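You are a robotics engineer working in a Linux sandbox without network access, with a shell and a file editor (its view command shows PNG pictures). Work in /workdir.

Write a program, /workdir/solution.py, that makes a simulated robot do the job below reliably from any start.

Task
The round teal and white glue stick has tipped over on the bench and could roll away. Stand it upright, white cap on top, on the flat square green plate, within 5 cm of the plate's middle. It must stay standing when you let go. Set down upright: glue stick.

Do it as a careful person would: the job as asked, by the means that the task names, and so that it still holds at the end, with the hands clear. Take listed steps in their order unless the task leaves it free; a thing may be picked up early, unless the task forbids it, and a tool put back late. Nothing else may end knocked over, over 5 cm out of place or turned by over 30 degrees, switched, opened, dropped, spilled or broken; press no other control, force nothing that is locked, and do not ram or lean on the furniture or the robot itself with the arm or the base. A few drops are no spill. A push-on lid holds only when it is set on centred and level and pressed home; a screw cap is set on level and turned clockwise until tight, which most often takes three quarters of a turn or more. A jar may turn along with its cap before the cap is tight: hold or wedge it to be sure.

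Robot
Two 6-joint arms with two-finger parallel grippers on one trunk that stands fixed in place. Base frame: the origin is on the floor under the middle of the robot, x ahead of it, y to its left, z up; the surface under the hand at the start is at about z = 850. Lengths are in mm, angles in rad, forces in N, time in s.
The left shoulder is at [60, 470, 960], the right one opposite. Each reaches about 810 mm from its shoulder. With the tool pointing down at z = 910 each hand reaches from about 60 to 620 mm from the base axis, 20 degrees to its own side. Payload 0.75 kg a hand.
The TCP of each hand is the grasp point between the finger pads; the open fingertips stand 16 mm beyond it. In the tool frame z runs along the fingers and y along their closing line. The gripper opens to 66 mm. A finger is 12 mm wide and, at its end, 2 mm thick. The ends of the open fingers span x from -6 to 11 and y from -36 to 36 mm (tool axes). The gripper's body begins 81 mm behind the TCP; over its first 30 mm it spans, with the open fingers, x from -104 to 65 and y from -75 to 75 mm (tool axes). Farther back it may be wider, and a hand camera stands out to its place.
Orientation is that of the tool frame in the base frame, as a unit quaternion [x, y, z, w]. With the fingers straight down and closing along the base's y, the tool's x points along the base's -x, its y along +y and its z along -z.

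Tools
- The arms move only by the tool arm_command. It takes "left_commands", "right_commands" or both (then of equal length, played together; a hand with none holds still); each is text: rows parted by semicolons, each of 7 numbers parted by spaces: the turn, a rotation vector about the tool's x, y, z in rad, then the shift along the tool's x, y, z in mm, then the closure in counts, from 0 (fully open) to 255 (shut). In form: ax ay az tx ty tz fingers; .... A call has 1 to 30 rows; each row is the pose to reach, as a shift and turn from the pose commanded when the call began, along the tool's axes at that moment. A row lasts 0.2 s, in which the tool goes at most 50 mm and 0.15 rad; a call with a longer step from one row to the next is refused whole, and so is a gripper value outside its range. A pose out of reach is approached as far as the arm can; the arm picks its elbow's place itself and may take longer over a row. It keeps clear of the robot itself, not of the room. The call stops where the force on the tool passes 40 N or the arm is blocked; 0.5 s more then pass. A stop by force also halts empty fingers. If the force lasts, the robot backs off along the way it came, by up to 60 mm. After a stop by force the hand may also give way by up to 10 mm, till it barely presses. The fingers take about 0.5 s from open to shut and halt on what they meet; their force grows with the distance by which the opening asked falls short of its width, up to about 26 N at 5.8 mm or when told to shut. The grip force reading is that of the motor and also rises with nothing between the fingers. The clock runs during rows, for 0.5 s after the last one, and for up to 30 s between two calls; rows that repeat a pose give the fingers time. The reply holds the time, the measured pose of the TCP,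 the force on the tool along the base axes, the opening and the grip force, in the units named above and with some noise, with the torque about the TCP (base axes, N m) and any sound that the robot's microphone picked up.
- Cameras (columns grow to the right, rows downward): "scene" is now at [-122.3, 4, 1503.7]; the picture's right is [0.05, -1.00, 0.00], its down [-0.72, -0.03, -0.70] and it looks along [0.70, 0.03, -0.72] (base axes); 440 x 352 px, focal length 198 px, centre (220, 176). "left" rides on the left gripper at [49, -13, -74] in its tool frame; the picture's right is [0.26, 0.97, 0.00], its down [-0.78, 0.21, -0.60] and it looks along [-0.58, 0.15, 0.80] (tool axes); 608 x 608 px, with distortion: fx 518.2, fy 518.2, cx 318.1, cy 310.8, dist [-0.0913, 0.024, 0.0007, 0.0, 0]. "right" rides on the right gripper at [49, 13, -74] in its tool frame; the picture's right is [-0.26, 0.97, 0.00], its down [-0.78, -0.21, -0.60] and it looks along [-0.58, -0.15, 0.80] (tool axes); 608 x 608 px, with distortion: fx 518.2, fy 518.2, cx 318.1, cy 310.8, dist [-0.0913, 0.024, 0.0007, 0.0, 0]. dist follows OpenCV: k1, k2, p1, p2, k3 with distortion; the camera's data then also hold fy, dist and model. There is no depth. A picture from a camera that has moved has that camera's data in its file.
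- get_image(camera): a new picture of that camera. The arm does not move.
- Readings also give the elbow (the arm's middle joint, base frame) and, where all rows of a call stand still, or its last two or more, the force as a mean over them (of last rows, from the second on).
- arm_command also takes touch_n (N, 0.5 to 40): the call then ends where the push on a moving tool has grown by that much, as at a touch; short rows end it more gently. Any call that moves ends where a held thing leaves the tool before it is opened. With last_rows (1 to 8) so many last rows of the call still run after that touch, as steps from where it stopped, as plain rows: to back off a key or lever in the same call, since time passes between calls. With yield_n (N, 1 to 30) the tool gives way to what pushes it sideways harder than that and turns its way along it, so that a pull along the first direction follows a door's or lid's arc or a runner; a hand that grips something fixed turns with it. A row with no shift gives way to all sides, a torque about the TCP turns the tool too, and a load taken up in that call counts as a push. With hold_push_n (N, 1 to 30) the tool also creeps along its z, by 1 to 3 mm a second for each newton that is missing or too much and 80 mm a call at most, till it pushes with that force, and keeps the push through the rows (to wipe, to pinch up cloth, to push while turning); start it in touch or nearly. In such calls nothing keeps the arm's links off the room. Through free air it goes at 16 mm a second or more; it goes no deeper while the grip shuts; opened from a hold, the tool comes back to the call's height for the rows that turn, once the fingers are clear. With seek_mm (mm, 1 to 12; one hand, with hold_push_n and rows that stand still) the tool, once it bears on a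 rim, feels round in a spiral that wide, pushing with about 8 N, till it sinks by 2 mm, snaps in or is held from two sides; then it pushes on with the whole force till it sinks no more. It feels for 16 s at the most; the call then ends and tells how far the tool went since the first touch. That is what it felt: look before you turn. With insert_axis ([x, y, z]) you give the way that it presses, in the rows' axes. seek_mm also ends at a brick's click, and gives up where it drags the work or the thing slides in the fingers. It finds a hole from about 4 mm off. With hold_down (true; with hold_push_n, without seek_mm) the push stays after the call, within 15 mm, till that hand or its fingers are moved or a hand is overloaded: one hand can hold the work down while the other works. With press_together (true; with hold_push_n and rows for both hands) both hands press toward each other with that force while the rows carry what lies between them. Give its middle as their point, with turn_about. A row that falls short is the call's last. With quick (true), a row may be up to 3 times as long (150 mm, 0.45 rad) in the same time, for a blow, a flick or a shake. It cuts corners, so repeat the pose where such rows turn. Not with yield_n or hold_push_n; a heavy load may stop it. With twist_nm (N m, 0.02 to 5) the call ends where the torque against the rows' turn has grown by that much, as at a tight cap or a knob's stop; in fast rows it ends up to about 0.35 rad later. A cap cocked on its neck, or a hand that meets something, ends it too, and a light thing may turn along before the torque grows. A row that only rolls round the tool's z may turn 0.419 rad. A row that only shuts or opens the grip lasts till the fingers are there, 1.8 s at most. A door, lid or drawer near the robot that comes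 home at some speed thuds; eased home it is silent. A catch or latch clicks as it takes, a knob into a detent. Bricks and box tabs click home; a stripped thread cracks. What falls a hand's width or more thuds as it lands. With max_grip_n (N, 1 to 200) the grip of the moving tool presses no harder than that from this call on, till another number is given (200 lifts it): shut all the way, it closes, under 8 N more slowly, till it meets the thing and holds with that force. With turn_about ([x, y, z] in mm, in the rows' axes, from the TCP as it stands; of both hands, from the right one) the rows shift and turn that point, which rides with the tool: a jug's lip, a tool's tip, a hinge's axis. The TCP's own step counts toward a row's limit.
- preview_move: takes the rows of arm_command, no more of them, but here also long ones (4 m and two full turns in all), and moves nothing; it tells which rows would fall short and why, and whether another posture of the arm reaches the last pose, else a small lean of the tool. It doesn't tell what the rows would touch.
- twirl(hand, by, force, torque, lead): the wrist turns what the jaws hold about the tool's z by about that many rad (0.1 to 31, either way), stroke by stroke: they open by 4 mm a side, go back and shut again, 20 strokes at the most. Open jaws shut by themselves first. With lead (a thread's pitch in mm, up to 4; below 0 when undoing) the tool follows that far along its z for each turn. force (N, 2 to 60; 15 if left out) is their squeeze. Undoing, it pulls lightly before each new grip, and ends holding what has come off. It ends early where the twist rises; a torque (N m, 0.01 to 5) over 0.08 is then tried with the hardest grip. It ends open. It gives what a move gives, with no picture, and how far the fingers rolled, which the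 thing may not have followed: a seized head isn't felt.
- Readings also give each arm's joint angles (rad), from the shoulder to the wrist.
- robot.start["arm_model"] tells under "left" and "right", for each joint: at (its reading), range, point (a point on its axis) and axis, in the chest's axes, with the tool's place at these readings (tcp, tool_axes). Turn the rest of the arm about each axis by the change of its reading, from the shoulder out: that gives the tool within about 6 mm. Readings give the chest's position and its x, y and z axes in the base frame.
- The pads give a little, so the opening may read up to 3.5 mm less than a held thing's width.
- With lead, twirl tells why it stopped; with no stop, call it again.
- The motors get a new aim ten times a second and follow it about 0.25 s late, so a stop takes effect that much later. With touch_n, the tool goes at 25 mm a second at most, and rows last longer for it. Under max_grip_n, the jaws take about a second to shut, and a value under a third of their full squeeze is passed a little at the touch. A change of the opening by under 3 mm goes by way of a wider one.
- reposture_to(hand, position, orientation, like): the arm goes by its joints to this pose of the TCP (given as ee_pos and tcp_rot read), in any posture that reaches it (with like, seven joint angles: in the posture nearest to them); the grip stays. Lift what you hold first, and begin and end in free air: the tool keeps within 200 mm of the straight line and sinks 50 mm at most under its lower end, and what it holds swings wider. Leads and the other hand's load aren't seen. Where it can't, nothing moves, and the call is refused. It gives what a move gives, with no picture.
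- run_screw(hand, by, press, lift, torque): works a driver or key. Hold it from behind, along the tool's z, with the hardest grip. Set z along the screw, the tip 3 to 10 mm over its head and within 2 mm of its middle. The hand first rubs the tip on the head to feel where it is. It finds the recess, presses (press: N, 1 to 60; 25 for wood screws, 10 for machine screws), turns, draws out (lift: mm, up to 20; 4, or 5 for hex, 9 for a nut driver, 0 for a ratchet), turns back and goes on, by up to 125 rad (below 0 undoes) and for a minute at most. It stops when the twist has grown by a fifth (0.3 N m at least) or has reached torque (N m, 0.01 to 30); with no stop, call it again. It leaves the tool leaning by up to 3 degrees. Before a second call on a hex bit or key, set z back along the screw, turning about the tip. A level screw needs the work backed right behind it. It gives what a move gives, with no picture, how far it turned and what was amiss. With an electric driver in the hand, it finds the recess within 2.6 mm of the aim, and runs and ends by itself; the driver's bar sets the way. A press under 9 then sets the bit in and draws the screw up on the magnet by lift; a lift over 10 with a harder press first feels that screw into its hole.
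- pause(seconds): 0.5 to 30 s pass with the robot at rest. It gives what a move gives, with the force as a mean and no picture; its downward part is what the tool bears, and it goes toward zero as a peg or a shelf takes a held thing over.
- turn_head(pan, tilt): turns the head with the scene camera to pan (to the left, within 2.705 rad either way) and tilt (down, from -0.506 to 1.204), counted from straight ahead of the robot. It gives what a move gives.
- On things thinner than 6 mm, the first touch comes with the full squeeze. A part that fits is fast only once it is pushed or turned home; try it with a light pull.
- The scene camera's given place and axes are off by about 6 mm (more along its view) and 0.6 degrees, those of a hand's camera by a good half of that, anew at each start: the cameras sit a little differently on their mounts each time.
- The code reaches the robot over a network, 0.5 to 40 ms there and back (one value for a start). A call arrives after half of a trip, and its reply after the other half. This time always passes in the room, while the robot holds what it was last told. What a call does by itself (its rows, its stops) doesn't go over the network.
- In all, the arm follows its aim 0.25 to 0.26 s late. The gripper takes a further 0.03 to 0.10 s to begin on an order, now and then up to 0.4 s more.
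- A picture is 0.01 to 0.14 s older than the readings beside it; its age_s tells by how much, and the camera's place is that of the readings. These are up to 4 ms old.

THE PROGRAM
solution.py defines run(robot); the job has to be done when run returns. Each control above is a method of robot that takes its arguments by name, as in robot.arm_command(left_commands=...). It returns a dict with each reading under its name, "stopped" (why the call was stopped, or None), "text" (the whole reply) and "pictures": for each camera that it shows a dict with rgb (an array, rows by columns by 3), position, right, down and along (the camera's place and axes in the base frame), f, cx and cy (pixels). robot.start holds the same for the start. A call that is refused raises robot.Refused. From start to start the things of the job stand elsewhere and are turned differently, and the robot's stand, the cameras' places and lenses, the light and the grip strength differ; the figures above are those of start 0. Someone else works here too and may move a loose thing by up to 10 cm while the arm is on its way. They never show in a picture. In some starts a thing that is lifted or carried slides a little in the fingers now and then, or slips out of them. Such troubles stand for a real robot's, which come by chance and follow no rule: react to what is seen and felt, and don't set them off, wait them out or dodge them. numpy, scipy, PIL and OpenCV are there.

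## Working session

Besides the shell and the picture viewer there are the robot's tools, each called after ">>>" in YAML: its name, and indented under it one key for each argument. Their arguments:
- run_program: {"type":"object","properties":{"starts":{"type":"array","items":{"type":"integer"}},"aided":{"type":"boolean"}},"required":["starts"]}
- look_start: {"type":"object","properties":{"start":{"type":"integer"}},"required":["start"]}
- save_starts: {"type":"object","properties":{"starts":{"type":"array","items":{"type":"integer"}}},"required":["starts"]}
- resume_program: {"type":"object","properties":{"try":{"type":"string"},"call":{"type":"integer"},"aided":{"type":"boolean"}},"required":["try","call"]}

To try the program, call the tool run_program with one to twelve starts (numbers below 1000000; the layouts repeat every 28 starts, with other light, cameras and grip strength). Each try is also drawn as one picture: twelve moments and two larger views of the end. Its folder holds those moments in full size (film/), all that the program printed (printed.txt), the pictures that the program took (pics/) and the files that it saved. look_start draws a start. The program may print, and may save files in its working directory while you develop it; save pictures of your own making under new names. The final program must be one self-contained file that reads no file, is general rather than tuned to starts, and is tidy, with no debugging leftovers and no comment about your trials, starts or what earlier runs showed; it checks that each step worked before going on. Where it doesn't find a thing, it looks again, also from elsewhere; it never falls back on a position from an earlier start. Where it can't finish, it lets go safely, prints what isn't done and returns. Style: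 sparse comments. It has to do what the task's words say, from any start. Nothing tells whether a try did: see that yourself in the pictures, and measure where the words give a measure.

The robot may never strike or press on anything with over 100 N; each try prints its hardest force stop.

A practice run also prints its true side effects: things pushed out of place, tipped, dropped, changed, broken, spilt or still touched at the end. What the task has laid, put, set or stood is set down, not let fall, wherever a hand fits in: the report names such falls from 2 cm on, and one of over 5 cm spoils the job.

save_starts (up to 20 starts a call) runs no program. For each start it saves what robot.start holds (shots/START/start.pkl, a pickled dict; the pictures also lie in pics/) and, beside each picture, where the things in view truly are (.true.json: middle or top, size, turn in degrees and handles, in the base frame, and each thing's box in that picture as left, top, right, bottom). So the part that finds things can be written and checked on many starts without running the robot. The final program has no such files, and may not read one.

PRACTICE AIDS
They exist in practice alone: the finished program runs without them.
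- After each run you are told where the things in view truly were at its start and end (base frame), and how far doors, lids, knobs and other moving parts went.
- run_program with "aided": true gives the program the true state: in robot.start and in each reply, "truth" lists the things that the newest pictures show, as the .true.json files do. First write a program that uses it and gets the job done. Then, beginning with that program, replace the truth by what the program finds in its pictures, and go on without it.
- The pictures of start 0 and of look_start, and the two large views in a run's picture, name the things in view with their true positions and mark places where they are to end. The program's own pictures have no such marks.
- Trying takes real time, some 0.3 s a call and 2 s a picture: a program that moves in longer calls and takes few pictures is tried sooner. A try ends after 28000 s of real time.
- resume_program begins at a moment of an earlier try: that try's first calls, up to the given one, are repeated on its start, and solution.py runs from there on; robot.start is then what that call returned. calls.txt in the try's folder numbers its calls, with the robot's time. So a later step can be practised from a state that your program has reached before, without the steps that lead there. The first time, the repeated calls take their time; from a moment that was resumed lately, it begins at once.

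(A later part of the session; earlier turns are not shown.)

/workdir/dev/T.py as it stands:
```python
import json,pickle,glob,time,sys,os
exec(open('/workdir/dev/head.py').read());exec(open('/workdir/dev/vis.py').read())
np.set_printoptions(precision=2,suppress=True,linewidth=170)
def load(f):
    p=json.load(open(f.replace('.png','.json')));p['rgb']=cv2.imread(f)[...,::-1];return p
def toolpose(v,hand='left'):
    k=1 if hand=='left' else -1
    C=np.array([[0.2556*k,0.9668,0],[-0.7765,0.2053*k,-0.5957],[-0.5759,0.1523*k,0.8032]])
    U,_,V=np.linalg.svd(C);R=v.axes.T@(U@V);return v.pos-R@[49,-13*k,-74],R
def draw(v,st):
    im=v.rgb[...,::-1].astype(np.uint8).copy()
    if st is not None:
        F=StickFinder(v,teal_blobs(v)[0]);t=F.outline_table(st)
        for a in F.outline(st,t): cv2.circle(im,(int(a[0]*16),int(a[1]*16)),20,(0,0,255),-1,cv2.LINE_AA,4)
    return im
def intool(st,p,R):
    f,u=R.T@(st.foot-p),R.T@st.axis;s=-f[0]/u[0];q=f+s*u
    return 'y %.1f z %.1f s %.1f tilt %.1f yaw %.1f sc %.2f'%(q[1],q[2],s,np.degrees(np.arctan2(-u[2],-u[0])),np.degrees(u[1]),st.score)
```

```bash
cd /workdir; cat solution.py | sed -n 1,420p
```

```text
"""Stands the lying glue stick, cap up, in the middle of the green plate."""
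from contextlib import suppress

import cv2
import numpy as np
from scipy.optimize import least_squares
from scipy.spatial.transform import Rotation, Slerp

UP = np.array([0.0, 0.0, 1.0])
BENCH_Z = 850.0
PLATE_Z = BENCH_Z + 2.0
PLATE_SIDE = 310.0
CLUTTER_Z = BENCH_Z + 135.0
SEARCH_RANGE = 850.0

# The glue stick, in mm along its axis from the foot.
RADIUS = 12.5
LABEL = (18.0, 60.5)
CAP_AT = 69.3
LENGTH = 98.0
GRIP_AT = 51.0
REVERSED_GRIP_AT = 43.0

# The gripper.
OPEN, NARROW, SHUT = 0, 55, 255
TIP = 16.0
SLACK_DRAG = 6.0
BODY_CORNERS = np.array([[x, y, -81.0] for x in (-104, 65) for y in (-75, 75)])


class Setback(Exception):
    """A step did not work."""


class OutOfReach(Setback):
    pass


def unit(v):
    return v / np.linalg.norm(v, axis=-1, keepdims=True)


def level(v):
    return unit(v * [1.0, 1.0, 0.0])


def heading(angle):
    return np.stack([np.cos(angle), np.sin(angle), np.zeros_like(angle)], -1)


def apart(a, b):
    """The level distance between two points."""
    return np.linalg.norm((a - b)[:2])


def rot(vector):
    return Rotation.from_rotvec(vector).as_matrix()


def rotvec(matrix):
    return Rotation.from_matrix(matrix).as_rotvec()


def grid(*axes):
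    return [a.reshape(-1, 1) for a in np.meshgrid(*axes, indexing="ij")]


class View:
    """One picture with its camera model and colour maps."""

    def __init__(self, picture):
        self.rgb = np.asarray(picture["rgb"], np.float32)
        self.pos = np.array(picture["position"], float)
        self.axes = np.array([picture[k] for k in ("right", "down", "along")], float)
        self.f = np.array([picture["f"], picture.get("fy", picture["f"])], float)
        self.c = np.array([picture["cx"], picture["cy"]], float)
        self.dist = np.array(picture.get("dist", np.zeros(5)), float)
        self.smooth = cv2.GaussianBlur(self.rgb, (0, 0), 0.5 + self.f[0] / 2000)
        r, g, b = self.smooth.transpose(2, 0, 1)
        self.tealness = (np.minimum(g, b) - r - 0.5 * abs(g - b)) / (g + b + 20)
        self.greenness = (g - np.maximum(r, b)) / (g + 10)

    def project(self, points):
        d = (points - self.pos) @ self.axes.T
        x, y = (d[..., k] / np.maximum(d[..., 2], 1) for k in (0, 1))
        k1, k2, p1, p2, k3 = self.dist
        r2 = np.minimum(x * x + y * y, 2)
        gain = 1 + r2 * (k1 + r2 * (k2 + r2 * k3))
        u = x * gain + 2 * p1 * x * y + p2 * (r2 + 2 * x * x)
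        v = y * gain + 2 * p2 * x * y + p1 * (r2 + 2 * y * y)
        return np.stack([u, v], -1) * self.f + self.c

    def on_plane(self, pixels, z):
        """Where the pixels' rays meet the height z."""
        matrix = np.array([[self.f[0], 0, self.c[0]], [0, self.f[1], self.c[1]], [0, 0, 1]])
        flat = cv2.undistortPoints(np.array(pixels, float).reshape(-1, 1, 2), matrix, self.dist)[:, 0]
        rays = np.column_stack([flat, np.ones(len(flat))]) @ self.axes
        return np.squeeze(self.pos + rays * ((z - self.pos[2]) / np.minimum(rays[:, 2:], -1e-3)))

    def scale(self, point):
        """Pixels per mm at a point."""
        return self.f[0] / max((point - self.pos) @ self.axes[2], 20)

    def shows(self, pixels, margin=2):
        size = np.array(self.rgb.shape[1::-1])
        return np.all((pixels > margin) & (pixels < size - 1 - margin), -1)

    @staticmethod
    def sample(image, pixels):
        count = pixels.size // 2
        table = np.resize(pixels.astype(np.float32), (-(-count // 1000), 1000, 2))
        values = cv2.remap(image, table, None, cv2.INTER_LINEAR, borderMode=cv2.BORDER_REPLICATE)
        return values.reshape(-1, *image.shape[2:])[:count].reshape(pixels.shape[:-1] + image.shape[2:])


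class Stick:
    """A pose of the glue stick: the middle of its foot and the way to its cap."""

    def __init__(self, foot, axis, score=0.0):
        self.foot, self.axis, self.score = foot, axis, score

    def at(self, distance):
        return self.foot + distance * self.axis

    def carried(self, p, R):
        """From the frame of a tool at p, R to the base frame."""
        return Stick(p + R @ self.foot, R @ self.axis)

    def held_by(self, p, R):
        """From the base frame to the frame of a tool at p, R."""
        return Stick(R.T @ (self.foot - p), R.T @ self.axis)

    @property
    def middle(self):
        return self.at(LENGTH / 2)

    @property
    def standing(self):
        return self.axis[2] > 0.8


class StickFinder:
    """Scores poses of the stick by colour, then fits the best to the edges of a close picture."""

    TEAL, EITHER, WHITE, OUTSIDE = range(4)

    def __init__(self, view, blob):
        self.view = view
        strength = np.percentile(view.tealness[blob], 80)
        self.teal = np.clip((view.tealness / strength - 0.15) / 0.4, 0, 1).astype(np.float32)
        low, high = view.smooth.min(2), view.smooth.max(2)
        bright = np.clip((low / np.median(view.smooth[..., 1][blob]) - 0.65) / 0.3, 0, 1)
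        self.white = (bright * np.clip((0.38 - (high - low) / (high + 10)) / 0.15, 0, 1)).astype(np.float32)

    def frame(self, foot, axis):
        """Radial ways toward and across the camera, and the camera's distance from and along the axis."""
        d = self.view.pos - foot
        along = np.sum(d * axis, -1, keepdims=True)
        d = d - along * axis
        toward = unit(d)
        return toward, np.cross(axis, toward), np.linalg.norm(d, axis=-1, keepdims=True), along

    def colour_scores(self, feet, axes):
        view = self.view
        gap = max(2.0, 1.3 / view.scale(feet.mean(0)))
        zones = [((2, 6, 10, 14), self.TEAL, 1.0), ((63, 66.5), self.TEAL, 1.0),
                 ((21, 30, 40, 50, 58), self.EITHER, 0.6), ((73, 80, 88, 96), self.WHITE, 1.0)]
        rows = [(s, RADIUS * np.cos(a), RADIUS * np.sin(a), kind, weight)
                for places, kind, weight in zones for s in places for a in (-1.0, -0.35, 0.35, 1.0)]
        rows += [(s, 0, side * (RADIUS + gap), self.OUTSIDE, 0.8)
                 for s in np.linspace(4, LENGTH - 4, 10) for side in (-1, 1)]
        s, near, across, kind, weight = np.array(rows).T
        toward, side, _, along = self.frame(feet, axes)
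        points = (feet[:, None] + s[:, None] * axes[:, None]
                  + near[:, None] * toward[:, None] + across[:, None] * side[:, None])
        ends = [feet - gap * axes + np.sign(along) * RADIUS * toward,
                feet + (LENGTH + gap) * axes + np.sign(LENGTH - along) * RADIUS * toward]
        pixels = view.project(np.concatenate([points, np.stack(ends, 1)], 1))
        kind, weight = np.r_[kind, self.OUTSIDE, self.OUTSIDE], np.r_[weight, 4, 3]
        teal, white = view.sample(self.teal, pixels), view.sample(self.white, pixels)
        match = np.select([kind == self.TEAL, kind == self.EITHER, kind == self.WHITE],
                          [teal, np.minimum(teal + white, 1), white * (1 - teal)], (1 - teal) * (1 - 0.4 * white))
        return np.where(view.shows(pixels), match, 0.7) @ weight / weight.sum()

    def search(self, feet, axes, keep=1):
        """The best few of these poses that differ from each other."""
        scores = self.colour_scores(feet, axes)
        found = []
        for _ in range(keep):
            k = np.argmax(scores)
            found.append(Stick(feet[k], axes[k], scores[k]))
            scores[(axes @ axes[k] > 0.98) & (np.linalg.norm(feet - feet[k], axis=1) < 15)] = 0
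        return found

    def outline_table(self, stick):
        """Rows of distance, radius, angle, share of the rim's angle, way out along the axis, inner and outer colour."""
        along = self.frame(stick.foot, stick.axis)[3][0]
        rows = []
        for side in (-1, 1):
            for s in np.arange(3, CAP_AT - 1, 2.5):
                inner = self.EITHER if LABEL[0] - 2 < s < LABEL[1] + 2 else self.TEAL
                rows.append((s, RADIUS, 0, side, 0, inner, self.OUTSIDE))
            for s in np.arange(CAP_AT + 2, LENGTH - 2, 2.5):
                rows.append((s, RADIUS, 0, side, 0, self.WHITE, self.OUTSIDE))
        for share in np.linspace(-0.65, 0.65, 13):
            rows.append((0.3, RADIUS - 0.3, np.pi * (along < 0), share, -1, self.TEAL, self.OUTSIDE))
            rows.append((LENGTH - 0.3, RADIUS - 0.3, np.pi * (along > LENGTH), share, 1, self.WHITE, self.OUTSIDE))
            rows.append((CAP_AT, RADIUS, 0, share, 1, self.TEAL, self.WHITE))
            rows.append((LABEL[0], RADIUS, 0, share, 1, self.TEAL, self.WHITE))
            rows.append((LABEL[1], RADIUS, 0, share, -1, self.TEAL, self.WHITE))
        return np.array(rows)

    def outline(self, stick, table, slide=0.0, turn=0.0):
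        toward, side, distance, _ = self.frame(stick.foot, stick.axis)
        radius = table[:, 1:2]
        angle = table[:, 2:3] + table[:, 3:4] * np.arccos(np.minimum(radius / distance, 1)) + turn
        radial = np.cos(angle) * toward + np.sin(angle) * side
        return self.view.project(stick.at(table[:, :1] + slide) + radius * radial)

    def edges(self, stick, table, reach):
        """For each outline point the likeliest edge on its normal: place, normal and strength."""
        view, way, inner, outer = self.view, table[:, 4:5], table[:, 5:6], table[:, 6:7]
        pixels = self.outline(stick, table)
        lengthwise = self.outline(stick, table, slide=1.0) - pixels
        tangent = np.where(way != 0, self.outline(stick, table, turn=0.05) - pixels, lengthwise)
        outward = np.where(way != 0, way * lengthwise, pixels - view.project(stick.at(table[:, :1])))
        normal = unit(tangent[:, ::-1] * [1, -1] + 1e-9)
        normal *= np.where(np.sum(normal * outward, 1, keepdims=True) < 0, -1, 1)
        offsets = np.arange(-reach, reach + 0.1, 0.5)

        def read(image, shift):
            return view.sample(image, pixels[:, None] + normal[:, None] * (offsets[:, None] + shift))

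        depth = max(2.5, 0.6 * view.scale(stick.middle))
        teal_in, white_in = np.maximum(read(self.teal, -depth), read(self.teal, -2 * depth)), read(self.white, -depth)
        match = np.select([inner == self.TEAL, inner == self.WHITE], [teal_in, white_in], np.maximum(teal_in, white_in))
        match *= (1 - read(self.teal, depth)) * np.where(outer == self.WHITE, read(self.white, depth), 1)
        step = np.linalg.norm(read(view.rgb, 1) - read(view.rgb, -1), axis=-1)
        peak = step >= np.maximum(np.roll(step, 1, 1), np.roll(step, -1, 1))
        strength = peak * match * step / (step + 25) * view.shows(pixels, 6)[:, None]
        best = np.argmax(strength * (1 - 0.4 * (offsets / reach) ** 2), 1)
        return pixels + normal * offsets[best, None], normal, strength[np.arange(len(best)), best]

    def fit(self, stick, prior):
        """Moves a pose onto the edges; its score becomes the share of the outline that was met."""
        for reach in (4.0, 3.0, 2.0, 1.2, 1.0):
            start, scale = stick, self.view.scale(stick.middle)
            table = self.outline_table(start)
            hits, normal, strength = self.edges(start, table, max(2, round(reach * scale)))
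            toward, side, _, _ = self.frame(start.foot, start.axis)

            def moved(x):
                axis = unit(start.axis + (x[3] * toward + x[4] * side) / 50)
                return Stick(start.middle + x[:3] - axis * LENGTH / 2, axis)

            def misses(pose):
                return np.sum((self.outline(pose, table) - hits) * normal, 1) / max(0.6, 0.15 * reach * scale)

            def residuals(x):
                miss = misses(moved(x))
                robust = np.sign(miss) * np.sqrt(strength * np.log1p(miss ** 2))
                return np.concatenate([robust, 0.02 * x, prior(moved(x))])

            stick = moved(least_squares(residuals, np.zeros(5), max_nfev=12).x)
        always_there = ~np.isin(table[:, 0], LABEL) | (table[:, 4] == 0)
        counted = always_there & self.view.shows(self.outline(stick, table), 6)
        met = (abs(misses(stick)) < 2.2) & (strength > 0.15)
        stick.score = (met & counted).sum() / max(counted.sum(), 0.6 * always_there.sum())
        return stick


def teal_blobs(view, least=None):
    """Masks of the most telling teal patches."""
    least = least or max(0.11, 0.55 * np.percentile(view.tealness, 99.99))
    count, labels, stats, _ = cv2.connectedComponentsWithStats((view.tealness > least).astype(np.uint8))
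    weights = np.bincount(labels.ravel(), np.clip(view.tealness - min(least, 0.1), 0, 1).ravel() ** 2, count)
    smallest = (view.f[0] / 130) ** 2
    order = [k for k in np.argsort(-weights) if k and stats[k, cv2.CC_STAT_AREA] >= smallest]
    return [labels == k for k in order[:8]]


def resting_poses(view, blob, heights):
    """Lying and standing poses that could show this teal patch, on a bench that seems off by these heights."""
    centre = np.argwhere(blob).mean(0)[::-1]
    spots = np.array([view.on_plane(centre, BENCH_Z + RADIUS + h) for h in heights])
    if np.linalg.norm(spots[0, :2]) > SEARCH_RANGE or view.pos[2] < PLATE_Z + LENGTH:
        return
    yaw, s, across, k = grid(np.radians(np.arange(0, 360, 7.5)), np.arange(8, 67, 4.0), np.arange(-9, 10, 3.0),
                             np.arange(len(spots)))
    axes = heading(yaw[:, 0])
    yield spots[k[:, 0]] - s * axes + across * np.cross(UP, axes), axes
    spots = np.array([view.on_plane(centre, PLATE_Z + h) for h in np.arange(4, 70, 4.0)])
    out = level(spots[0] - view.pos)
    k, across, lift = grid(np.arange(len(spots)), np.arange(-10, 11, 2.0), heights)
    feet = spots[k[:, 0]] + 0.8 * RADIUS * out + across * np.cross(UP, out)
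    feet[:, 2] = PLATE_Z
    feet += (view.pos - feet) * lift / (view.pos[2] - PLATE_Z)
    yield feet, np.tile(UP, (len(feet), 1))


def spot_sticks(view):
    """Likely poses of the resting stick in a picture from afar, the best first."""
    found = []
    for least in (0.14, 0.07, 0.03):
        for blob in teal_blobs(view, least):
            for feet, axes in resting_poses(view, blob, [0]):
                found += StickFinder(view, blob).search(feet, axes)
    return sorted((stick for stick in found if stick.score > 0.58), key=lambda stick: -stick.score)


def find_stick(view):
    """The resting stick in a hand's picture from above, or None."""
    guesses = []
    for blob in teal_blobs(view)[:3]:
        finder = StickFinder(view, blob)
        for feet, axes in resting_poses(view, blob, [-12, -4, 4, 12]):
            guesses += [(guess, finder) for guess in finder.search(feet, axes, 3)]
    guesses.sort(key=lambda pair: -pair[0].score)
    fits = []
    for guess, finder in guesses[:5]:
        if guess.score > max(0.6, guesses[0][0].score - 0.1):
            level_parts = [0, 1] if guess.standing else [2]
            stick = finder.fit(guess, lambda pose: pose.axis[level_parts] / 0.05)
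            stick.score = (stick.score + finder.colour_scores(stick.foot[None], stick.axis[None])[0]) / 2
            fits.append(stick)
    return best_of(fits, 0.65)


def find_stick_by_hand(view, R, expected, doubt=0):
    """The stick near its expected pose by the fingers of a tool turned by R, or None.

    doubt is how far to the side it may be; 0 means that the fingers hold it.
    """
    blobs = teal_blobs(view)
    if not blobs:
        return None
    finder = StickFinder(view, blobs[0])
    across = unit(R[:, 1] - (R[:, 1] @ expected.axis) * expected.axis)
    ahead = np.cross(across, expected.axis)
    pitches = (-7, 0, 7) if doubt else np.arange(-48, 49, 6)
    aside = max(doubt + 3, 9)
    pitch, slide, depth, shift = grid(np.radians(pitches), np.arange(-36, 37, 3.0),
                                      max(doubt, 15) * np.linspace(-1, 1, 7), np.arange(-aside, aside + 1, 3.0))
    axes = np.cos(pitch) * expected.axis + np.sin(pitch) * ahead
    feet = expected.at(GRIP_AT) + depth * ahead + shift * across - (GRIP_AT + slide) * axes

    def prior(pose):
        return [] if doubt else [pose.axis @ R[:, 1] / 0.03]

    fits = [finder.fit(guess, prior) for guess in [expected] + finder.search(feet, axes, 4)]
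    fits[0].score += 0.04
    return best_of(fits, 0.38)


def best_of(sticks, least):
    return max((stick for stick in sticks if stick.score > least), key=lambda stick: stick.score, default=None)


def find_plate(view):
    """The middle of the least square round the green, or None if too little of it shows."""
    green = ((view.greenness > 0.08) & (view.tealness < 0.08)).astype(np.uint8)
    _, labels, stats, _ = cv2.connectedComponentsWithStats(cv2.morphologyEx(green, cv2.MORPH_OPEN, np.ones((3, 3))))
    areas = stats[1:, cv2.CC_STAT_AREA]
    if not len(areas):
        return None
    pixels = np.argwhere(np.isin(labels, 1 + np.flatnonzero(areas > 0.12 * areas.max())))[:, ::-1]
    hull = cv2.convexHull(view.on_plane(pixels, PLATE_Z)[:, :2].astype(np.float32))[:, 0]
    frames = np.array([rot(angle * UP)[:2, :2] for angle in np.radians(np.arange(90))])
    low, high = (hull @ frames).min(1), (hull @ frames).max(1)
    k = np.argmin((high - low).max(1))
    if np.any(abs((high - low)[k] / PLATE_SIDE - 1) > 0.08):
        return None
    return np.array([*frames[k] @ (low[k] + high[k]) / 2, PLATE_Z])

class Arm:
    """One arm: its kinematics, its last readings and the pose that it was last told (aim)."""

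    JOINTS = [0, 1, 3, 4, 5, 6]

    def __init__(self, robot, hand):
        self.robot, self.hand = robot, hand
        model = robot.start["arm_model"][hand]
        points = np.array(model["point"])
        upper = points[3] - points[1]
        self.limits = np.array(model["range"])[self.JOINTS]
        self.shoulder = points[1] + robot.start["chest position"]
        self.sign = np.sign(model["axis"][0][2])
        self.crook = np.arctan2(upper @ np.cross(model["axis"][1], UP), upper[2]) - model["at"][1]
        self.links = np.linalg.norm([upper, points[5] - points[3], model["tcp"] - points[5]], axis=1)
        self.closure = OPEN
        self.read(robot.start)
        self.aim_p, self.aim_R = self.p, self.R

    def read(self, reply):
        self.p = np.array(reply[self.hand + "_ee_pos"], float)
        self.R = Rotation.from_quat(reply[self.hand + "_tcp_rot"]).as_matrix()
        self.width = reply[self.hand + "_gripper_width"]
        self.push = reply[self.hand + "_contact_force"][2]

    def look(self):
        return View(self.robot.get_image(camera=self.hand)["pictures"][self.hand])

    @property
    def holding(self):
        return self.closure == SHUT and abs(self.width - 2 * RADIUS) < 7

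    def chain(self, q):
        """The tool's pose at these joint angles."""
        waist = rot(self.sign * q[0] * UP)
        forearm = waist @ rot([0, q[1] + q[2], 0])
        R = forearm @ Rotation.from_euler("ZYZ", [self.sign * q[3], q[4], self.sign * q[5]]).as_matrix()
        elbow = self.shoulder + self.links[0] * (waist @ rot([0, q[1] + self.crook, 0]))[:, 2]
        wrist = elbow + self.links[1] * forearm[:, 2]
        return wrist + self.links[2] * R[:, 2], R

    def joints(self, p, R):
        """Joint angles for a pose, elbow up and wrist bent as at the start; out of reach the arm is straight."""
        upper, fore, hand = self.links
        w = p - hand * R[:, 2] - self.shoulder
        bend = np.arccos(np.clip((w @ w - upper ** 2 - fore ** 2) / (2 * upper * fore), -1, 1))
```

```bash
cd /workdir; cat solution.py | sed -n 420,883p
```

```text
        bend = np.arccos(np.clip((w @ w - upper ** 2 - fore ** 2) / (2 * upper * fore), -1, 1))
        lean = np.arctan2(np.hypot(w[0], w[1]), w[2]) - np.arctan2(fore * np.sin(bend), upper + fore * np.cos(bend))
        bearing = np.arctan2(w[1], w[0])
        W = (rot(bearing * UP) @ rot([0, lean + bend, 0])).T @ R
        return np.array([self.sign * bearing, lean - self.crook, bend + self.crook,
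                         self.sign * np.arctan2(W[1, 2], W[0, 2]), np.arccos(np.clip(W[2, 2], -1, 1)),
                         self.sign * np.arctan2(W[2, 1], -W[2, 0])])

    def slack(self, p, R):
        """How far a pose is from the joints' limits, a straight elbow and a straight wrist, in rad."""
        q = self.joints(p, R)
        return min(np.min(q - self.limits[:, 0]), np.min(self.limits[:, 1] - q), q[2] - self.crook - 0.25, q[4] - 0.1)

    def strain(self, *poses):
        """The cost of these poses; infinite if one is out of reach or puts the gripper's body on the bench."""
        slack = min(self.slack(p, R) for p, R in poses)
        if slack < 0.05 or min(p[2] - underhang(R) for p, R in poses) < PLATE_Z + 12:
            return np.inf
        return 6 * max(0, 0.25 - slack)

    def play(self, poses, closures=None):
        """Sends the poses as rows."""
        rows = list(zip(poses, closures or [self.closure] * len(poses)))
        for first in range(0, len(rows), 30):
            part = rows[first:first + 30]
            steps = [(*rotvec(self.aim_R.T @ R), *(self.aim_R.T @ (p - self.aim_p)), closure)
                     for (p, R), closure in part]
            text = "; ".join(("%.4f " * 6 + "%d") % step for step in steps)
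            reply = self.robot.arm_command(**{self.hand + "_commands": text})
            self.read(reply)
            (self.aim_p, self.aim_R), self.closure = part[-1]
            if reply["stopped"] or "short by" in reply["text"] or self.misses(self.aim_p, self.aim_R, 60, 0.25):
                self.aim_p, self.aim_R = self.p, self.R
                raise Setback(f"the {self.hand} arm's move ended early ({reply['stopped'] or 'out of reach'})")

    def misses(self, p, R, distance, angle):
        return np.linalg.norm(p - self.p) > distance or np.linalg.norm(rotvec(R @ self.R.T)) > angle

    def straight(self, p, R, step=15.0):
        self.play(spaced(line((self.aim_p, self.aim_R), (p, R)), step))

    def shift(self, way, step=15.0):
        self.straight(self.aim_p + way, self.aim_R, step)

    def settle_on(self, p, R):
        """Goes straight to a pose, making up for how far the soft arm now rests from its aim."""
        self.straight(p + self.aim_p - self.p, self.aim_R @ self.R.T @ R, 8.0)

    def touch_down(self, lowest):
        """Sinks in small steps to the height lowest. True if the tool stalled on something first; it then eases off.

        The joints' friction swamps a light touch in the force reading, so the stall is what counts.
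        """
        step, states = 2.5, [(self.p[2], self.push)]
        while self.p[2] > lowest:
            self.shift(-step * UP)
            states.append((self.p[2], self.push))
            for back in range(2, min(len(states), 6)):
                height, push = states[-1 - back]
                lost = back * step - (height - self.p[2])
                if lost > 0.65 * back * step and (self.push - push > 6 or lost > 9):
                    self.shift(lost * UP)
                    return True
        return False

    def take_up_slack(self):
        """Raises the aim till the tool just leaves a surface. Until then the sticking joints drag it along instead."""
        height = self.p[2]
        self.shift(10 * UP, 3.0)
        for _ in range(25):
            if self.p[2] > height + 0.5:
                return
            self.shift(1.5 * UP)
        raise Setback("the hand does not rise")

    def grip(self, *closures):
        self.play([(self.aim_p, self.aim_R)] * len(closures), closures)

    def raised(self, p, R, floor):
        """The pose with all of the hand over the height floor, drawn in as far as the arm needs for that."""
        p = np.array([p[0], p[1], max(p[2], floor + max(underhang(R), 25))])
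        for _ in range(15):
            q = self.joints(p, R)
            if q[2] > self.crook + 0.3 and q[4] < self.limits[4, 1] - 0.06:
                break
            p -= 8 * level(p - self.shoulder)
        return p, R

    def route(self, p, R, floor=CLUTTER_Z):
        """Rows that rise over the height floor, cross there, straight if the joints allow, and sink to the pose."""
        start = self.aim_p, self.aim_R
        first, last = self.raised(*start, floor), self.raised(p, R, floor)
        arc = [self.chain(q) for q in np.linspace(self.joints(*first), self.joints(*last), 40)[1:-1]]
        chord = np.linspace(first[0], last[0], 40)[1:-1]
        crossing = [self.raised(place, turn, floor) for place, (_, turn) in zip(chord, arc)]
        if min(self.slack(*pose) for pose in crossing) < 0.05:
            crossing = [self.raised(*pose, floor) for pose in arc]
        return spaced(line(start, first) + crossing + line(last, (p, R)), 35.0)

    def travel(self, p, R, floor=CLUTTER_Z):
        self.play(self.route(p, R, floor))

    def park(self):
        home = self.shoulder + [270, 0, 140]
        if np.linalg.norm(self.aim_p - home) > 30:
            self.travel(home, np.diag([-1.0, 1.0, -1.0]), CLUTTER_Z + 40)


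def underhang(R):
    """How far the gripper's body reaches below the TCP."""
    return -np.min(BODY_CORNERS @ R[2])


def line(start, goal):
    turn = rotvec(start[1].T @ goal[1])
    return [(start[0] + t * (goal[0] - start[0]), start[1] @ rot(t * turn)) for t in np.linspace(0, 1, 8)]


def spaced(poses, step, turn=0.135):
    """Rows along a way of poses, each at most step mm and turn rad long."""
    places, turns = np.array([p for p, _ in poses]), Rotation.from_matrix([R for _, R in poses])
    lengths, angles = np.linalg.norm(np.diff(places, axis=0), axis=1), (turns[:-1].inv() * turns[1:]).magnitude()
    sizes = np.maximum(lengths / step, angles / turn)
    marks = np.r_[0, np.cumsum(sizes + 1e-6)]
    rows = np.linspace(0, marks[-1], int(np.ceil(marks[-1])) + 1)[1:]
    points = np.column_stack([np.interp(rows, marks, column) for column in places.T])
    return list(zip(points, Slerp(marks, turns)(rows).as_matrix()))



def frame_of(axis, ahead):
    ahead = unit(ahead - (ahead @ axis) * axis)
    return np.column_stack([axis, ahead, np.cross(axis, ahead)])


def hold_for(lean, side, lying):
    """The stick in the tool's frame, its cap toward this side of the tool's x and the hand leaning toward the cap."""
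    sin, cos = np.sin(np.radians(lean)), np.cos(np.radians(lean))
    axis = np.array([side * cos, 0, -sin])
    depth = TIP + (max(11 * side * sin, -6 * side * sin) - RADIUS) / cos if lying else 0.0
    return Stick(depth * UP - (GRIP_AT if side < 0 else REVERSED_GRIP_AT) * axis, axis)


def hold_measures(hold):
    """Where the stick's axis passes the fingers: mm from its foot, mm to the side and mm beyond the TCP."""
    along = -hold.foot[0] / hold.axis[0]
    return along, *hold.at(along)[1:]


def tool_pose(hold, stick, ahead, above=0.0):
    """The tool's pose that brings the held stick to a pose or above it, the fingers reaching across it toward ahead."""
    R = frame_of(stick.axis, ahead) @ frame_of(hold.axis, UP).T
    return stick.at(GRIP_AT) - R @ hold.at(GRIP_AT) + above * UP, R


def cheapest(options):
    """What follows the cost in the option of least cost."""
    best = min(options, key=lambda option: option[0], default=[np.inf])
    if best[0] == np.inf:
        raise OutOfReach("no pose of the arms reaches there")
    return best[1:]


def reaches(arm, hold, stick):
    """Costs and directions of the fingers with which the arm can have the stick at rest in this pose."""
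    out = level(stick.foot - arm.shoulder)
    if stick.standing:
        ways = [(abs(swing + 0.15 * arm.sign), rot(swing * UP) @ out) for swing in np.radians(np.arange(-70, 71, 10))]
    else:
        ways = [(80 * abs(roll), rot(roll * stick.axis) @ -UP) for roll in (0.0, -0.25, 0.25)]
    for cost, ahead in ways:
        cost += arm.strain(tool_pose(hold, stick, ahead), tool_pose(hold, stick, ahead, 90))
        if cost < np.inf:
            yield cost, ahead


def viewpoints(arm, spot, way, height):
    """Costs and poses from which the hand's camera looks down on a spot, best with the hand leaning toward way."""
    sight = hold_for(25, -1, True).axis
    out = level(spot - arm.shoulder)
    for slant in (0.0, 0.3, 0.6, 0.9):
        ray = np.sin(slant) * out - np.cos(slant) * UP
        for turn in np.radians(np.arange(-180, 180, 20)):
            R = frame_of(ray, rot(turn * UP) @ way) @ frame_of(np.cross([0, 1, 0], sight), sight).T
            p = spot - ray * height / np.cos(slant)
            yield 3 * slant + 0.3 * abs(turn) + arm.strain((p, R)), arm, p, R


class Job:
    ATTEMPTS = 10
    NEAR_ENOUGH = 40.0
    HEAD_POSES = [(0.0, 0.85), (0.4, 0.95), (-0.4, 0.95)]
    SWEEP = [np.array([x, y, BENCH_Z]) for y in (0, 220, -220, 440, -440) for x in (350, 550)]
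    # Cost, lean and side. The last four can't stand the stick up, but can lay it down another way round.
    GRIPS = [(0, 25, -1), (1, 33, -1), (2, 19, -1), (0, 0, -1), (0, 0, 1), (0, -25, 1), (1, -33, 1)]

    def __init__(self, robot):
        self.robot = robot
        self.troubles = (Setback, robot.Refused, ValueError)
        self.arms = [Arm(robot, hand) for hand in ("left", "right")]
        self.plate = None
        self.head_error = np.zeros(3)
        self.hold = None
        self.origin = None
        self.first_depth = 0.0
        self.regrips_left = 3
        self.lying_z = PLATE_Z + RADIUS
        self.left_standing = False

    def use(self, arm):
        if arm is not self.arm:
            self.arm.park()
        self.arm = arm

    def scene(self):
        return View(self.robot.get_image(camera="scene")["pictures"]["scene"])

    def look_down_on(self, spot, way=np.array([1.0, 0.0, 0.0]), height=175.0):
        arm, p, R = cheapest(option for arm in self.arms for option in viewpoints(arm, spot, way, height))
        self.use(arm)
        arm.travel(p, R)
        return arm.look()

    def survey(self):
        """Finds the plate, with the arms out of the way, and returns guesses at the stick."""
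        for arm in self.arms:
            arm.park()
        self.plate, guesses = None, []
        for pan, tilt in self.HEAD_POSES:
            self.robot.turn_head(pan=pan, tilt=tilt)
            view = self.scene()
            self.plate = find_plate(view) if self.plate is None else self.plate
            guesses = guesses or spot_sticks(view)
            if self.plate is not None and guesses:
                break
        for spot in self.SWEEP[:6]:
            if self.plate is None:
                with suppress(OutOfReach):
                    self.plate = find_plate(self.look_down_on(spot, height=330.0))
        if self.plate is None:
            raise Setback("the green plate is not in sight")
        return guesses

    def locate(self, guesses):
        """Checks the best guesses with a hand's camera, then searches the bench with it."""
        spots = []
        for guess in guesses:
            if len(spots) < 3 and all(apart(guess.middle, spot) > 80 for spot, *_ in spots):
                spots.append((guess.foot,) if guess.standing else (guess.middle, guess.axis))
        for spot in spots + [(spot,) for spot in self.SWEEP]:
            try:
                stick = find_stick(self.look_down_on(*spot))
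            except OutOfReach:
                continue
            if stick is not None:
                return stick
        raise Setback("the glue stick is not in sight")

    def places(self, arm, hold):
        """Costs, poses and finger directions for the held stick on the plate: upright, or else lying ready for that."""
        middle = self.plate + self.head_error
        out = level(middle - arm.shoulder)
        for short in (0, 8, 16, 24, 60, 90, 120):
            stick = Stick(middle - short * out, UP)
            for cost, ahead in reaches(arm, hold, stick):
                yield cost + short / 20 + 3 * (short > 24), stick, ahead
        upright_grip = hold_for(*self.GRIPS[0][1:], True)
        for short in (0, 50, 100):
            for axis in heading(np.radians(np.arange(0, 360, 30))):
                stick = Stick(middle - short * out + (self.lying_z - PLATE_Z) * UP - axis * LENGTH / 2, axis)
                for cost, ahead in reaches(arm, hold, stick):
                    for again, _ in (way for other in self.arms for way in reaches(other, upright_grip, stick)):
                        yield 15 + cost + 2 * again + short / 100, stick, ahead

    def grasps(self, stick):
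        """Costs, arms, holds and finger directions that take the stick so that it can go on the plate."""
        rest = Stick(stick.foot * [1, 1, 0] + PLATE_Z * UP, UP) if stick.standing else stick
        for arm in self.arms:
            for cost, lean, side in self.GRIPS:
                hold = hold_for(lean, side, not stick.standing)
                ways = list(reaches(arm, hold, rest))
                if ways:
                    onward = min((place[0] for place in self.places(arm, hold)), default=np.inf)
                    yield from ((cost + strain + onward, arm, hold, ahead) for strain, ahead in ways)

    def see_by_hand(self, expected, doubt):
        stick = find_stick_by_hand(self.arm.look(), self.arm.R, expected, doubt)
        if stick is None:
            raise Setback("the glue stick is not before the fingers")
        return stick

    def hover(self, stick):
        """Brings a hand to rest over the lying stick. Returns a hold, the stick as now seen and a finger direction."""
        arm, hold, ahead = cheapest(self.grasps(stick))
        for _ in range(5):
            if arm.slack(*tool_pose(hold, stick, ahead)) < 0.02:
                arm, hold, ahead = cheapest(self.grasps(stick))
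            self.use(arm)
            p, R = tool_pose(hold, stick, ahead, 65)
            if not arm.misses(p, R, 18, 0.12):
                return hold, stick, ahead
            arm.travel(p, R, CLUTTER_Z if apart(p, arm.p) > 60 else BENCH_Z + 40)
            stick = find_stick(arm.look())
            if stick is None or stick.standing:
                raise Setback("the glue stick is not under the hand")
        raise Setback("the hand did not come to rest over the glue stick")

    def reach_down(self, stick):
        """Brings the open fingers round the lying stick, their tips just off the bench."""
        hold, stick, ahead = self.hover(stick)
        arm = self.arm
        arm.closure = NARROW
        arm.settle_on(*tool_pose(hold, stick, ahead, 32))
        stick = self.see_by_hand(stick, 12)
        p, R = tool_pose(hold, stick, ahead, 16)
        arm.settle_on(p + SLACK_DRAG * level(p - arm.shoulder), R)
        if not arm.touch_down(BENCH_Z - 5):
            raise Setback("the bench was not felt")
        arm.take_up_slack()
        return stick, ahead

    def reach_across(self, stick):
        """Brings the open fingers round the standing stick from the side."""
        arm, hold, ahead = cheapest(self.grasps(stick))
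        self.use(arm)
        stick = Stick(stick.foot * [1, 1, 0] + PLATE_Z * UP, UP)
        p, R = tool_pose(hold, stick, ahead)
        arm.travel(p - 100 * R[:, 2], R)
        for gap, doubt in ((65, 45), (35, 15), (0, 15)):
            stick = self.see_by_hand(stick, doubt)
            p, R = tool_pose(hold, stick, ahead)
            arm.settle_on(p - gap * R[:, 2], R)
        return stick, ahead

    def pick(self, stick):
        stick, ahead = self.reach_across(stick) if stick.standing else self.reach_down(stick)
        arm, stick = self.arm, self.see_by_hand(stick, 12)
        along, aside, beyond = hold_measures(stick.held_by(arm.p, arm.R))
        if not 32 < along < CAP_AT - 8 or abs(aside) > 16 or beyond > 24:
            raise Setback("the glue stick is not between the fingers")
        self.hold, self.origin = stick.held_by(arm.p + aside * arm.R[:, 1], arm.R), (stick, ahead)
        self.first_depth = beyond
        self.lying_z = PLATE_Z + RADIUS if stick.standing else stick.middle[2] + PLATE_Z - BENCH_Z
        self.left_standing = False
        arm.grip(100, 125, 150, 175, SHUT)
        arm.shift(30 * UP, 3.0)
        self.check_hold()
        return stick

    def check_hold(self):
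        arm = self.arm
        if not arm.holding:
            raise Setback("the glue stick is not in the fingers")
        stick = find_stick_by_hand(arm.look(), arm.R, self.hold.carried(arm.p, arm.R))
        if stick is not None:
            self.hold = stick.held_by(arm.p, arm.R)

    def carry_along(self, rows):
        """Plays the rows in short legs, looking at the hold after each. False if they no longer suit it."""
        planned = self.hold
        for first in range(0, len(rows), 4):
            self.arm.play(rows[first:first + 4])
            self.check_hold()
            stick, source = self.hold.carried(self.arm.p, self.arm.R), self.origin[0]
            loose = hold_measures(self.hold)[2] > self.first_depth + 6
            if loose and self.regrips_left and not source.standing and apart(stick.middle, source.middle) < 60:
                self.regrips_left -= 1
                raise Setback("the glue stick slid toward the fingertips")
            if self.hold.axis @ planned.axis < 0.99 or np.linalg.norm(self.hold.middle - planned.middle) > 15:
                return False
        return True

    def carry(self):
        """Takes the stick over its place on the plate, which may be moved meanwhile, and returns that place."""
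        for _ in range(6):
            place = cheapest(self.places(self.arm, self.hold))
            if not self.carry_along(self.arm.route(*tool_pose(self.hold, *place, 60))):
                continue
            plate = find_plate(self.scene())
            if plate is not None and apart(plate, self.plate) > 12:
                self.plate = plate
            elif self.arm.strain(tool_pose(self.hold, *place)) < np.inf:
                return place
        raise Setback("no place on the plate suits the hold")

    def set_down(self, place, ahead):
        """Lowers the stick onto its foot. A lying one stops just short, as pressing it down could pop its cap."""
        arm = self.arm
        arm.settle_on(*tool_pose(self.hold, place, ahead, 42))
        self.check_hold()
        arm.settle_on(*tool_pose(self.hold, place, ahead, 24))
        height = tool_pose(self.hold, place, ahead)[0][2]
        felt = arm.touch_down(height - 30 if place.standing else height + 8)
        if not arm.holding or arm.p[2] > height + 23 or (place.standing and not felt):
            raise Setback("the glue stick did not get down to the surface")

    def release(self):
        self.arm.grip(170, 160, 150, 140, 120, 90, 50, OPEN)
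        self.arm.shift(-65 * self.arm.R[:, 2], 10.0)

    def let_go(self):
        """After a setback: puts a held stick back where it was, or else down where it is, and draws the hand clear."""
        arm = self.arm
        if arm.holding:
            try:
                low = apart(self.origin[0].middle, arm.p) < 40
                arm.travel(*tool_pose(self.hold, *self.origin, 55), BENCH_Z if low else CLUTTER_Z + 20)
                self.set_down(*self.origin)
            except self.troubles:
                with suppress(*self.troubles):
                    arm.touch_down(BENCH_Z - 5)
        with suppress(*self.troubles):
            arm.grip(*(closure for closure in (165, 150, 135, 100, 50) if closure < arm.closure), OPEN)
            if arm.p[2] < CLUTTER_Z:
                arm.shift(-50 * arm.R[:, 2], 10.0)

    def attempt(self):
        """Looks at the bench and moves the stick once. True if there was nothing left to do."""
        guesses = self.survey()
        on_plate = [guess for guess in guesses if apart(guess.foot, self.plate) < PLATE_SIDE / 2]
        upright = best_of([guess for guess in on_plate if guess.standing], on_plate[0].score - 0.06 if on_plate else 0)
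        centred = upright is not None and apart(upright.foot, self.plate) < self.NEAR_ENOUGH
        if centred and self.left_standing:
            return True
        stick = self.locate(guesses)
        if centred and stick.standing:
            self.left_standing = True
            return False
        self.head_error = np.zeros(3)
        stick = self.pick(stick)
        for guess in guesses:
            if guess.standing == stick.standing and apart(guess.middle, stick.middle) < 45:
                trust = 1.0 if apart(guess.middle, self.plate) < PLATE_SIDE / 2 else 0.5
                self.head_error = trust * (stick.middle - guess.middle) * [1, 1, 0]
                break
        place, ahead = self.carry()
        self.set_down(place, ahead)
        stick = self.hold.carried(self.arm.p, self.arm.R)
        self.release()
        self.left_standing = place.standing and self.see_by_hand(stick, 15).standing
        return False

    def run(self):
        unreachable = 0
        for _ in range(self.ATTEMPTS):
            try:
                if self.attempt():
                    print("Done: the glue stick stands in the middle of the green plate.")
                    return
            except self.troubles as trouble:
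                print("Setback:", trouble)
                self.let_go()
                unreachable += isinstance(trouble, OutOfReach)
                if unreachable == 3:
                    break
        for arm in self.arms:
            with suppress(*self.troubles):
                arm.park()
        print("Not done: the glue stick was not seen standing in the middle of the green plate.")


def run(robot):
    Job(robot).run()
```

```bash
cd /workdir; cat dev/mont.py dev/t14.py dev/final.sh dev/build.sh; P=runs/036_start136/pics; python3 dev/mont.py dev/m.png 3 600 $P/078_scene.png $P/074_left.png $P/080_left.png $P/083_left.png $P/085_left.png $P/088_left.png; head -120 runs/036_start136/calls.txt | cut -c1-120
```

```text
import sys,cv2,numpy as np
out,cols,size=sys.argv[1],int(sys.argv[2]),int(sys.argv[3])
ims=[]
for f in sys.argv[4:]:
    im=cv2.imread(f);k=size/max(im.shape[:2]);im=cv2.resize(im,None,fx=k,fy=k,interpolation=cv2.INTER_AREA if k<1 else cv2.INTER_CUBIC)
    c=np.zeros((size,size,3),np.uint8);c[:im.shape[0],:im.shape[1]]=im[:size,:size]
    cv2.putText(c,'/'.join(f.split('/')[1:]).replace('pics/','').replace('.png','').replace('start','s'),(3,14),0,0.45,(0,255,255),1);ims.append(c)
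while len(ims)%cols: ims.append(ims[0]*0)
cv2.imwrite(out,np.vstack([np.hstack(ims[k:k+cols]) for k in range(0,len(ims),cols)]))
from T import *
d='../runs/036_start136/pics/'
fs=sorted(glob.glob(d+'*.png'))
for f in fs[3:40]:
    if 'scene' in f:
        v=View(load(f));g=spot_sticks(v);print(f[-13:],'plate',find_plate(v),[(s.foot.round(),s.axis.round(1),round(s.score,2)) for s in g[:4]])
cat head.py vis.py arm.py job.py | grep -vE '^\s*(if upright: )?dbg(_move|_seen)?\(' > ../solution.py
cd /workdir/dev; cat head.py vis.py arm.py job.py dbg.py > ../solution.py
1 2.4 s arm_command
2 5.3 s arm_command
3 6.3 s turn_head
4 6.3 s get_image
5 10.4 s arm_command
6 10.4 s get_image
7 12.4 s arm_command
8 12.4 s get_image
9 14.7 s arm_command
10 14.7 s get_image
11 16.1 s arm_command
12 16.8 s arm_command
13 17.5 s arm_command
14 18.2 s arm_command
15 18.9 s arm_command
16 19.6 s arm_command
17 20.3 s arm_command
18 21.1 s arm_command
19 21.8 s arm_command
20 22.5 s arm_command
21 23.2 s arm_command
22 24.5 s arm_command
23 25.2 s arm_command
24 25.9 s arm_command
25 25.9 s get_image
26 28.3 s arm_command
27 31.0 s arm_command
28 31.0 s get_image
29 33.0 s arm_command
30 33.0 s get_image
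31 34.8 s arm_command
32 34.8 s get_image
33 36.5 s arm_command
34 36.5 s get_image
35 38.3 s arm_command
36 38.3 s get_image
37 40.2 s arm_command
38 40.2 s get_image
39 42.2 s arm_command
40 42.2 s get_image
41 44.1 s arm_command
42 44.1 s get_image
43 44.7 s get_image
44 46.0 s arm_command
45 46.0 s get_image
46 47.7 s arm_command
47 48.4 s arm_command
48 49.1 s arm_command
49 49.8 s arm_command
50 50.5 s arm_command
51 51.2 s arm_command
52 51.9 s arm_command
53 52.6 s arm_command
54 53.4 s arm_command
55 54.1 s arm_command
56 54.8 s arm_command
57 55.5 s arm_command
58 56.2 s arm_command
59 56.9 s arm_command
60 57.6 s arm_command
61 58.3 s arm_command
62 66.1 s arm_command
63 68.0 s arm_command
64 68.0 s get_image
65 72.9 s arm_command
66 73.9 s turn_head
67 73.9 s get_image
68 77.8 s arm_command
69 77.8 s get_image
70 79.9 s arm_command
71 79.9 s get_image
72 82.3 s arm_command
73 82.3 s get_image
74 85.9 s arm_command
75 85.9 s get_image
76 88.6 s arm_command
77 88.6 s get_image
78 91.6 s arm_command
79 93.7 s arm_command
80 93.7 s get_image
81 96.5 s arm_command
82 96.5 s get_image
83 100.2 s arm_command
84 101.5 s arm_command
85 101.5 s get_image
86 104.3 s arm_command
87 104.3 s get_image
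88 107.3 s arm_command
89 108.6 s arm_command
90 108.6 s get_image
91 111.3 s arm_command
92 111.3 s get_image
93 112.1 s arm_command
94 115.1 s arm_command
95 116.1 s turn_head
96 116.1 s get_image
97 119.9 s arm_command
98 119.9 s get_image
99 122.1 s arm_command
100 122.1 s get_image
101 124.5 s arm_command
102 124.5 s get_image
103 127.9 s arm_command
104 127.9 s get_image
105 130.8 s arm_command
106 130.8 s get_image
107 133.8 s arm_command
108 135.9 s arm_command
109 135.9 s get_image
110 138.6 s arm_command
111 138.6 s get_image
112 142.5 s arm_command
113 143.8 s arm_command
114 143.8 s get_image
115 146.5 s arm_command
116 146.6 s get_image
117 149.6 s arm_command
118 151.1 s arm_command
119 151.1 s get_image
120 154.1 s arm_command
```

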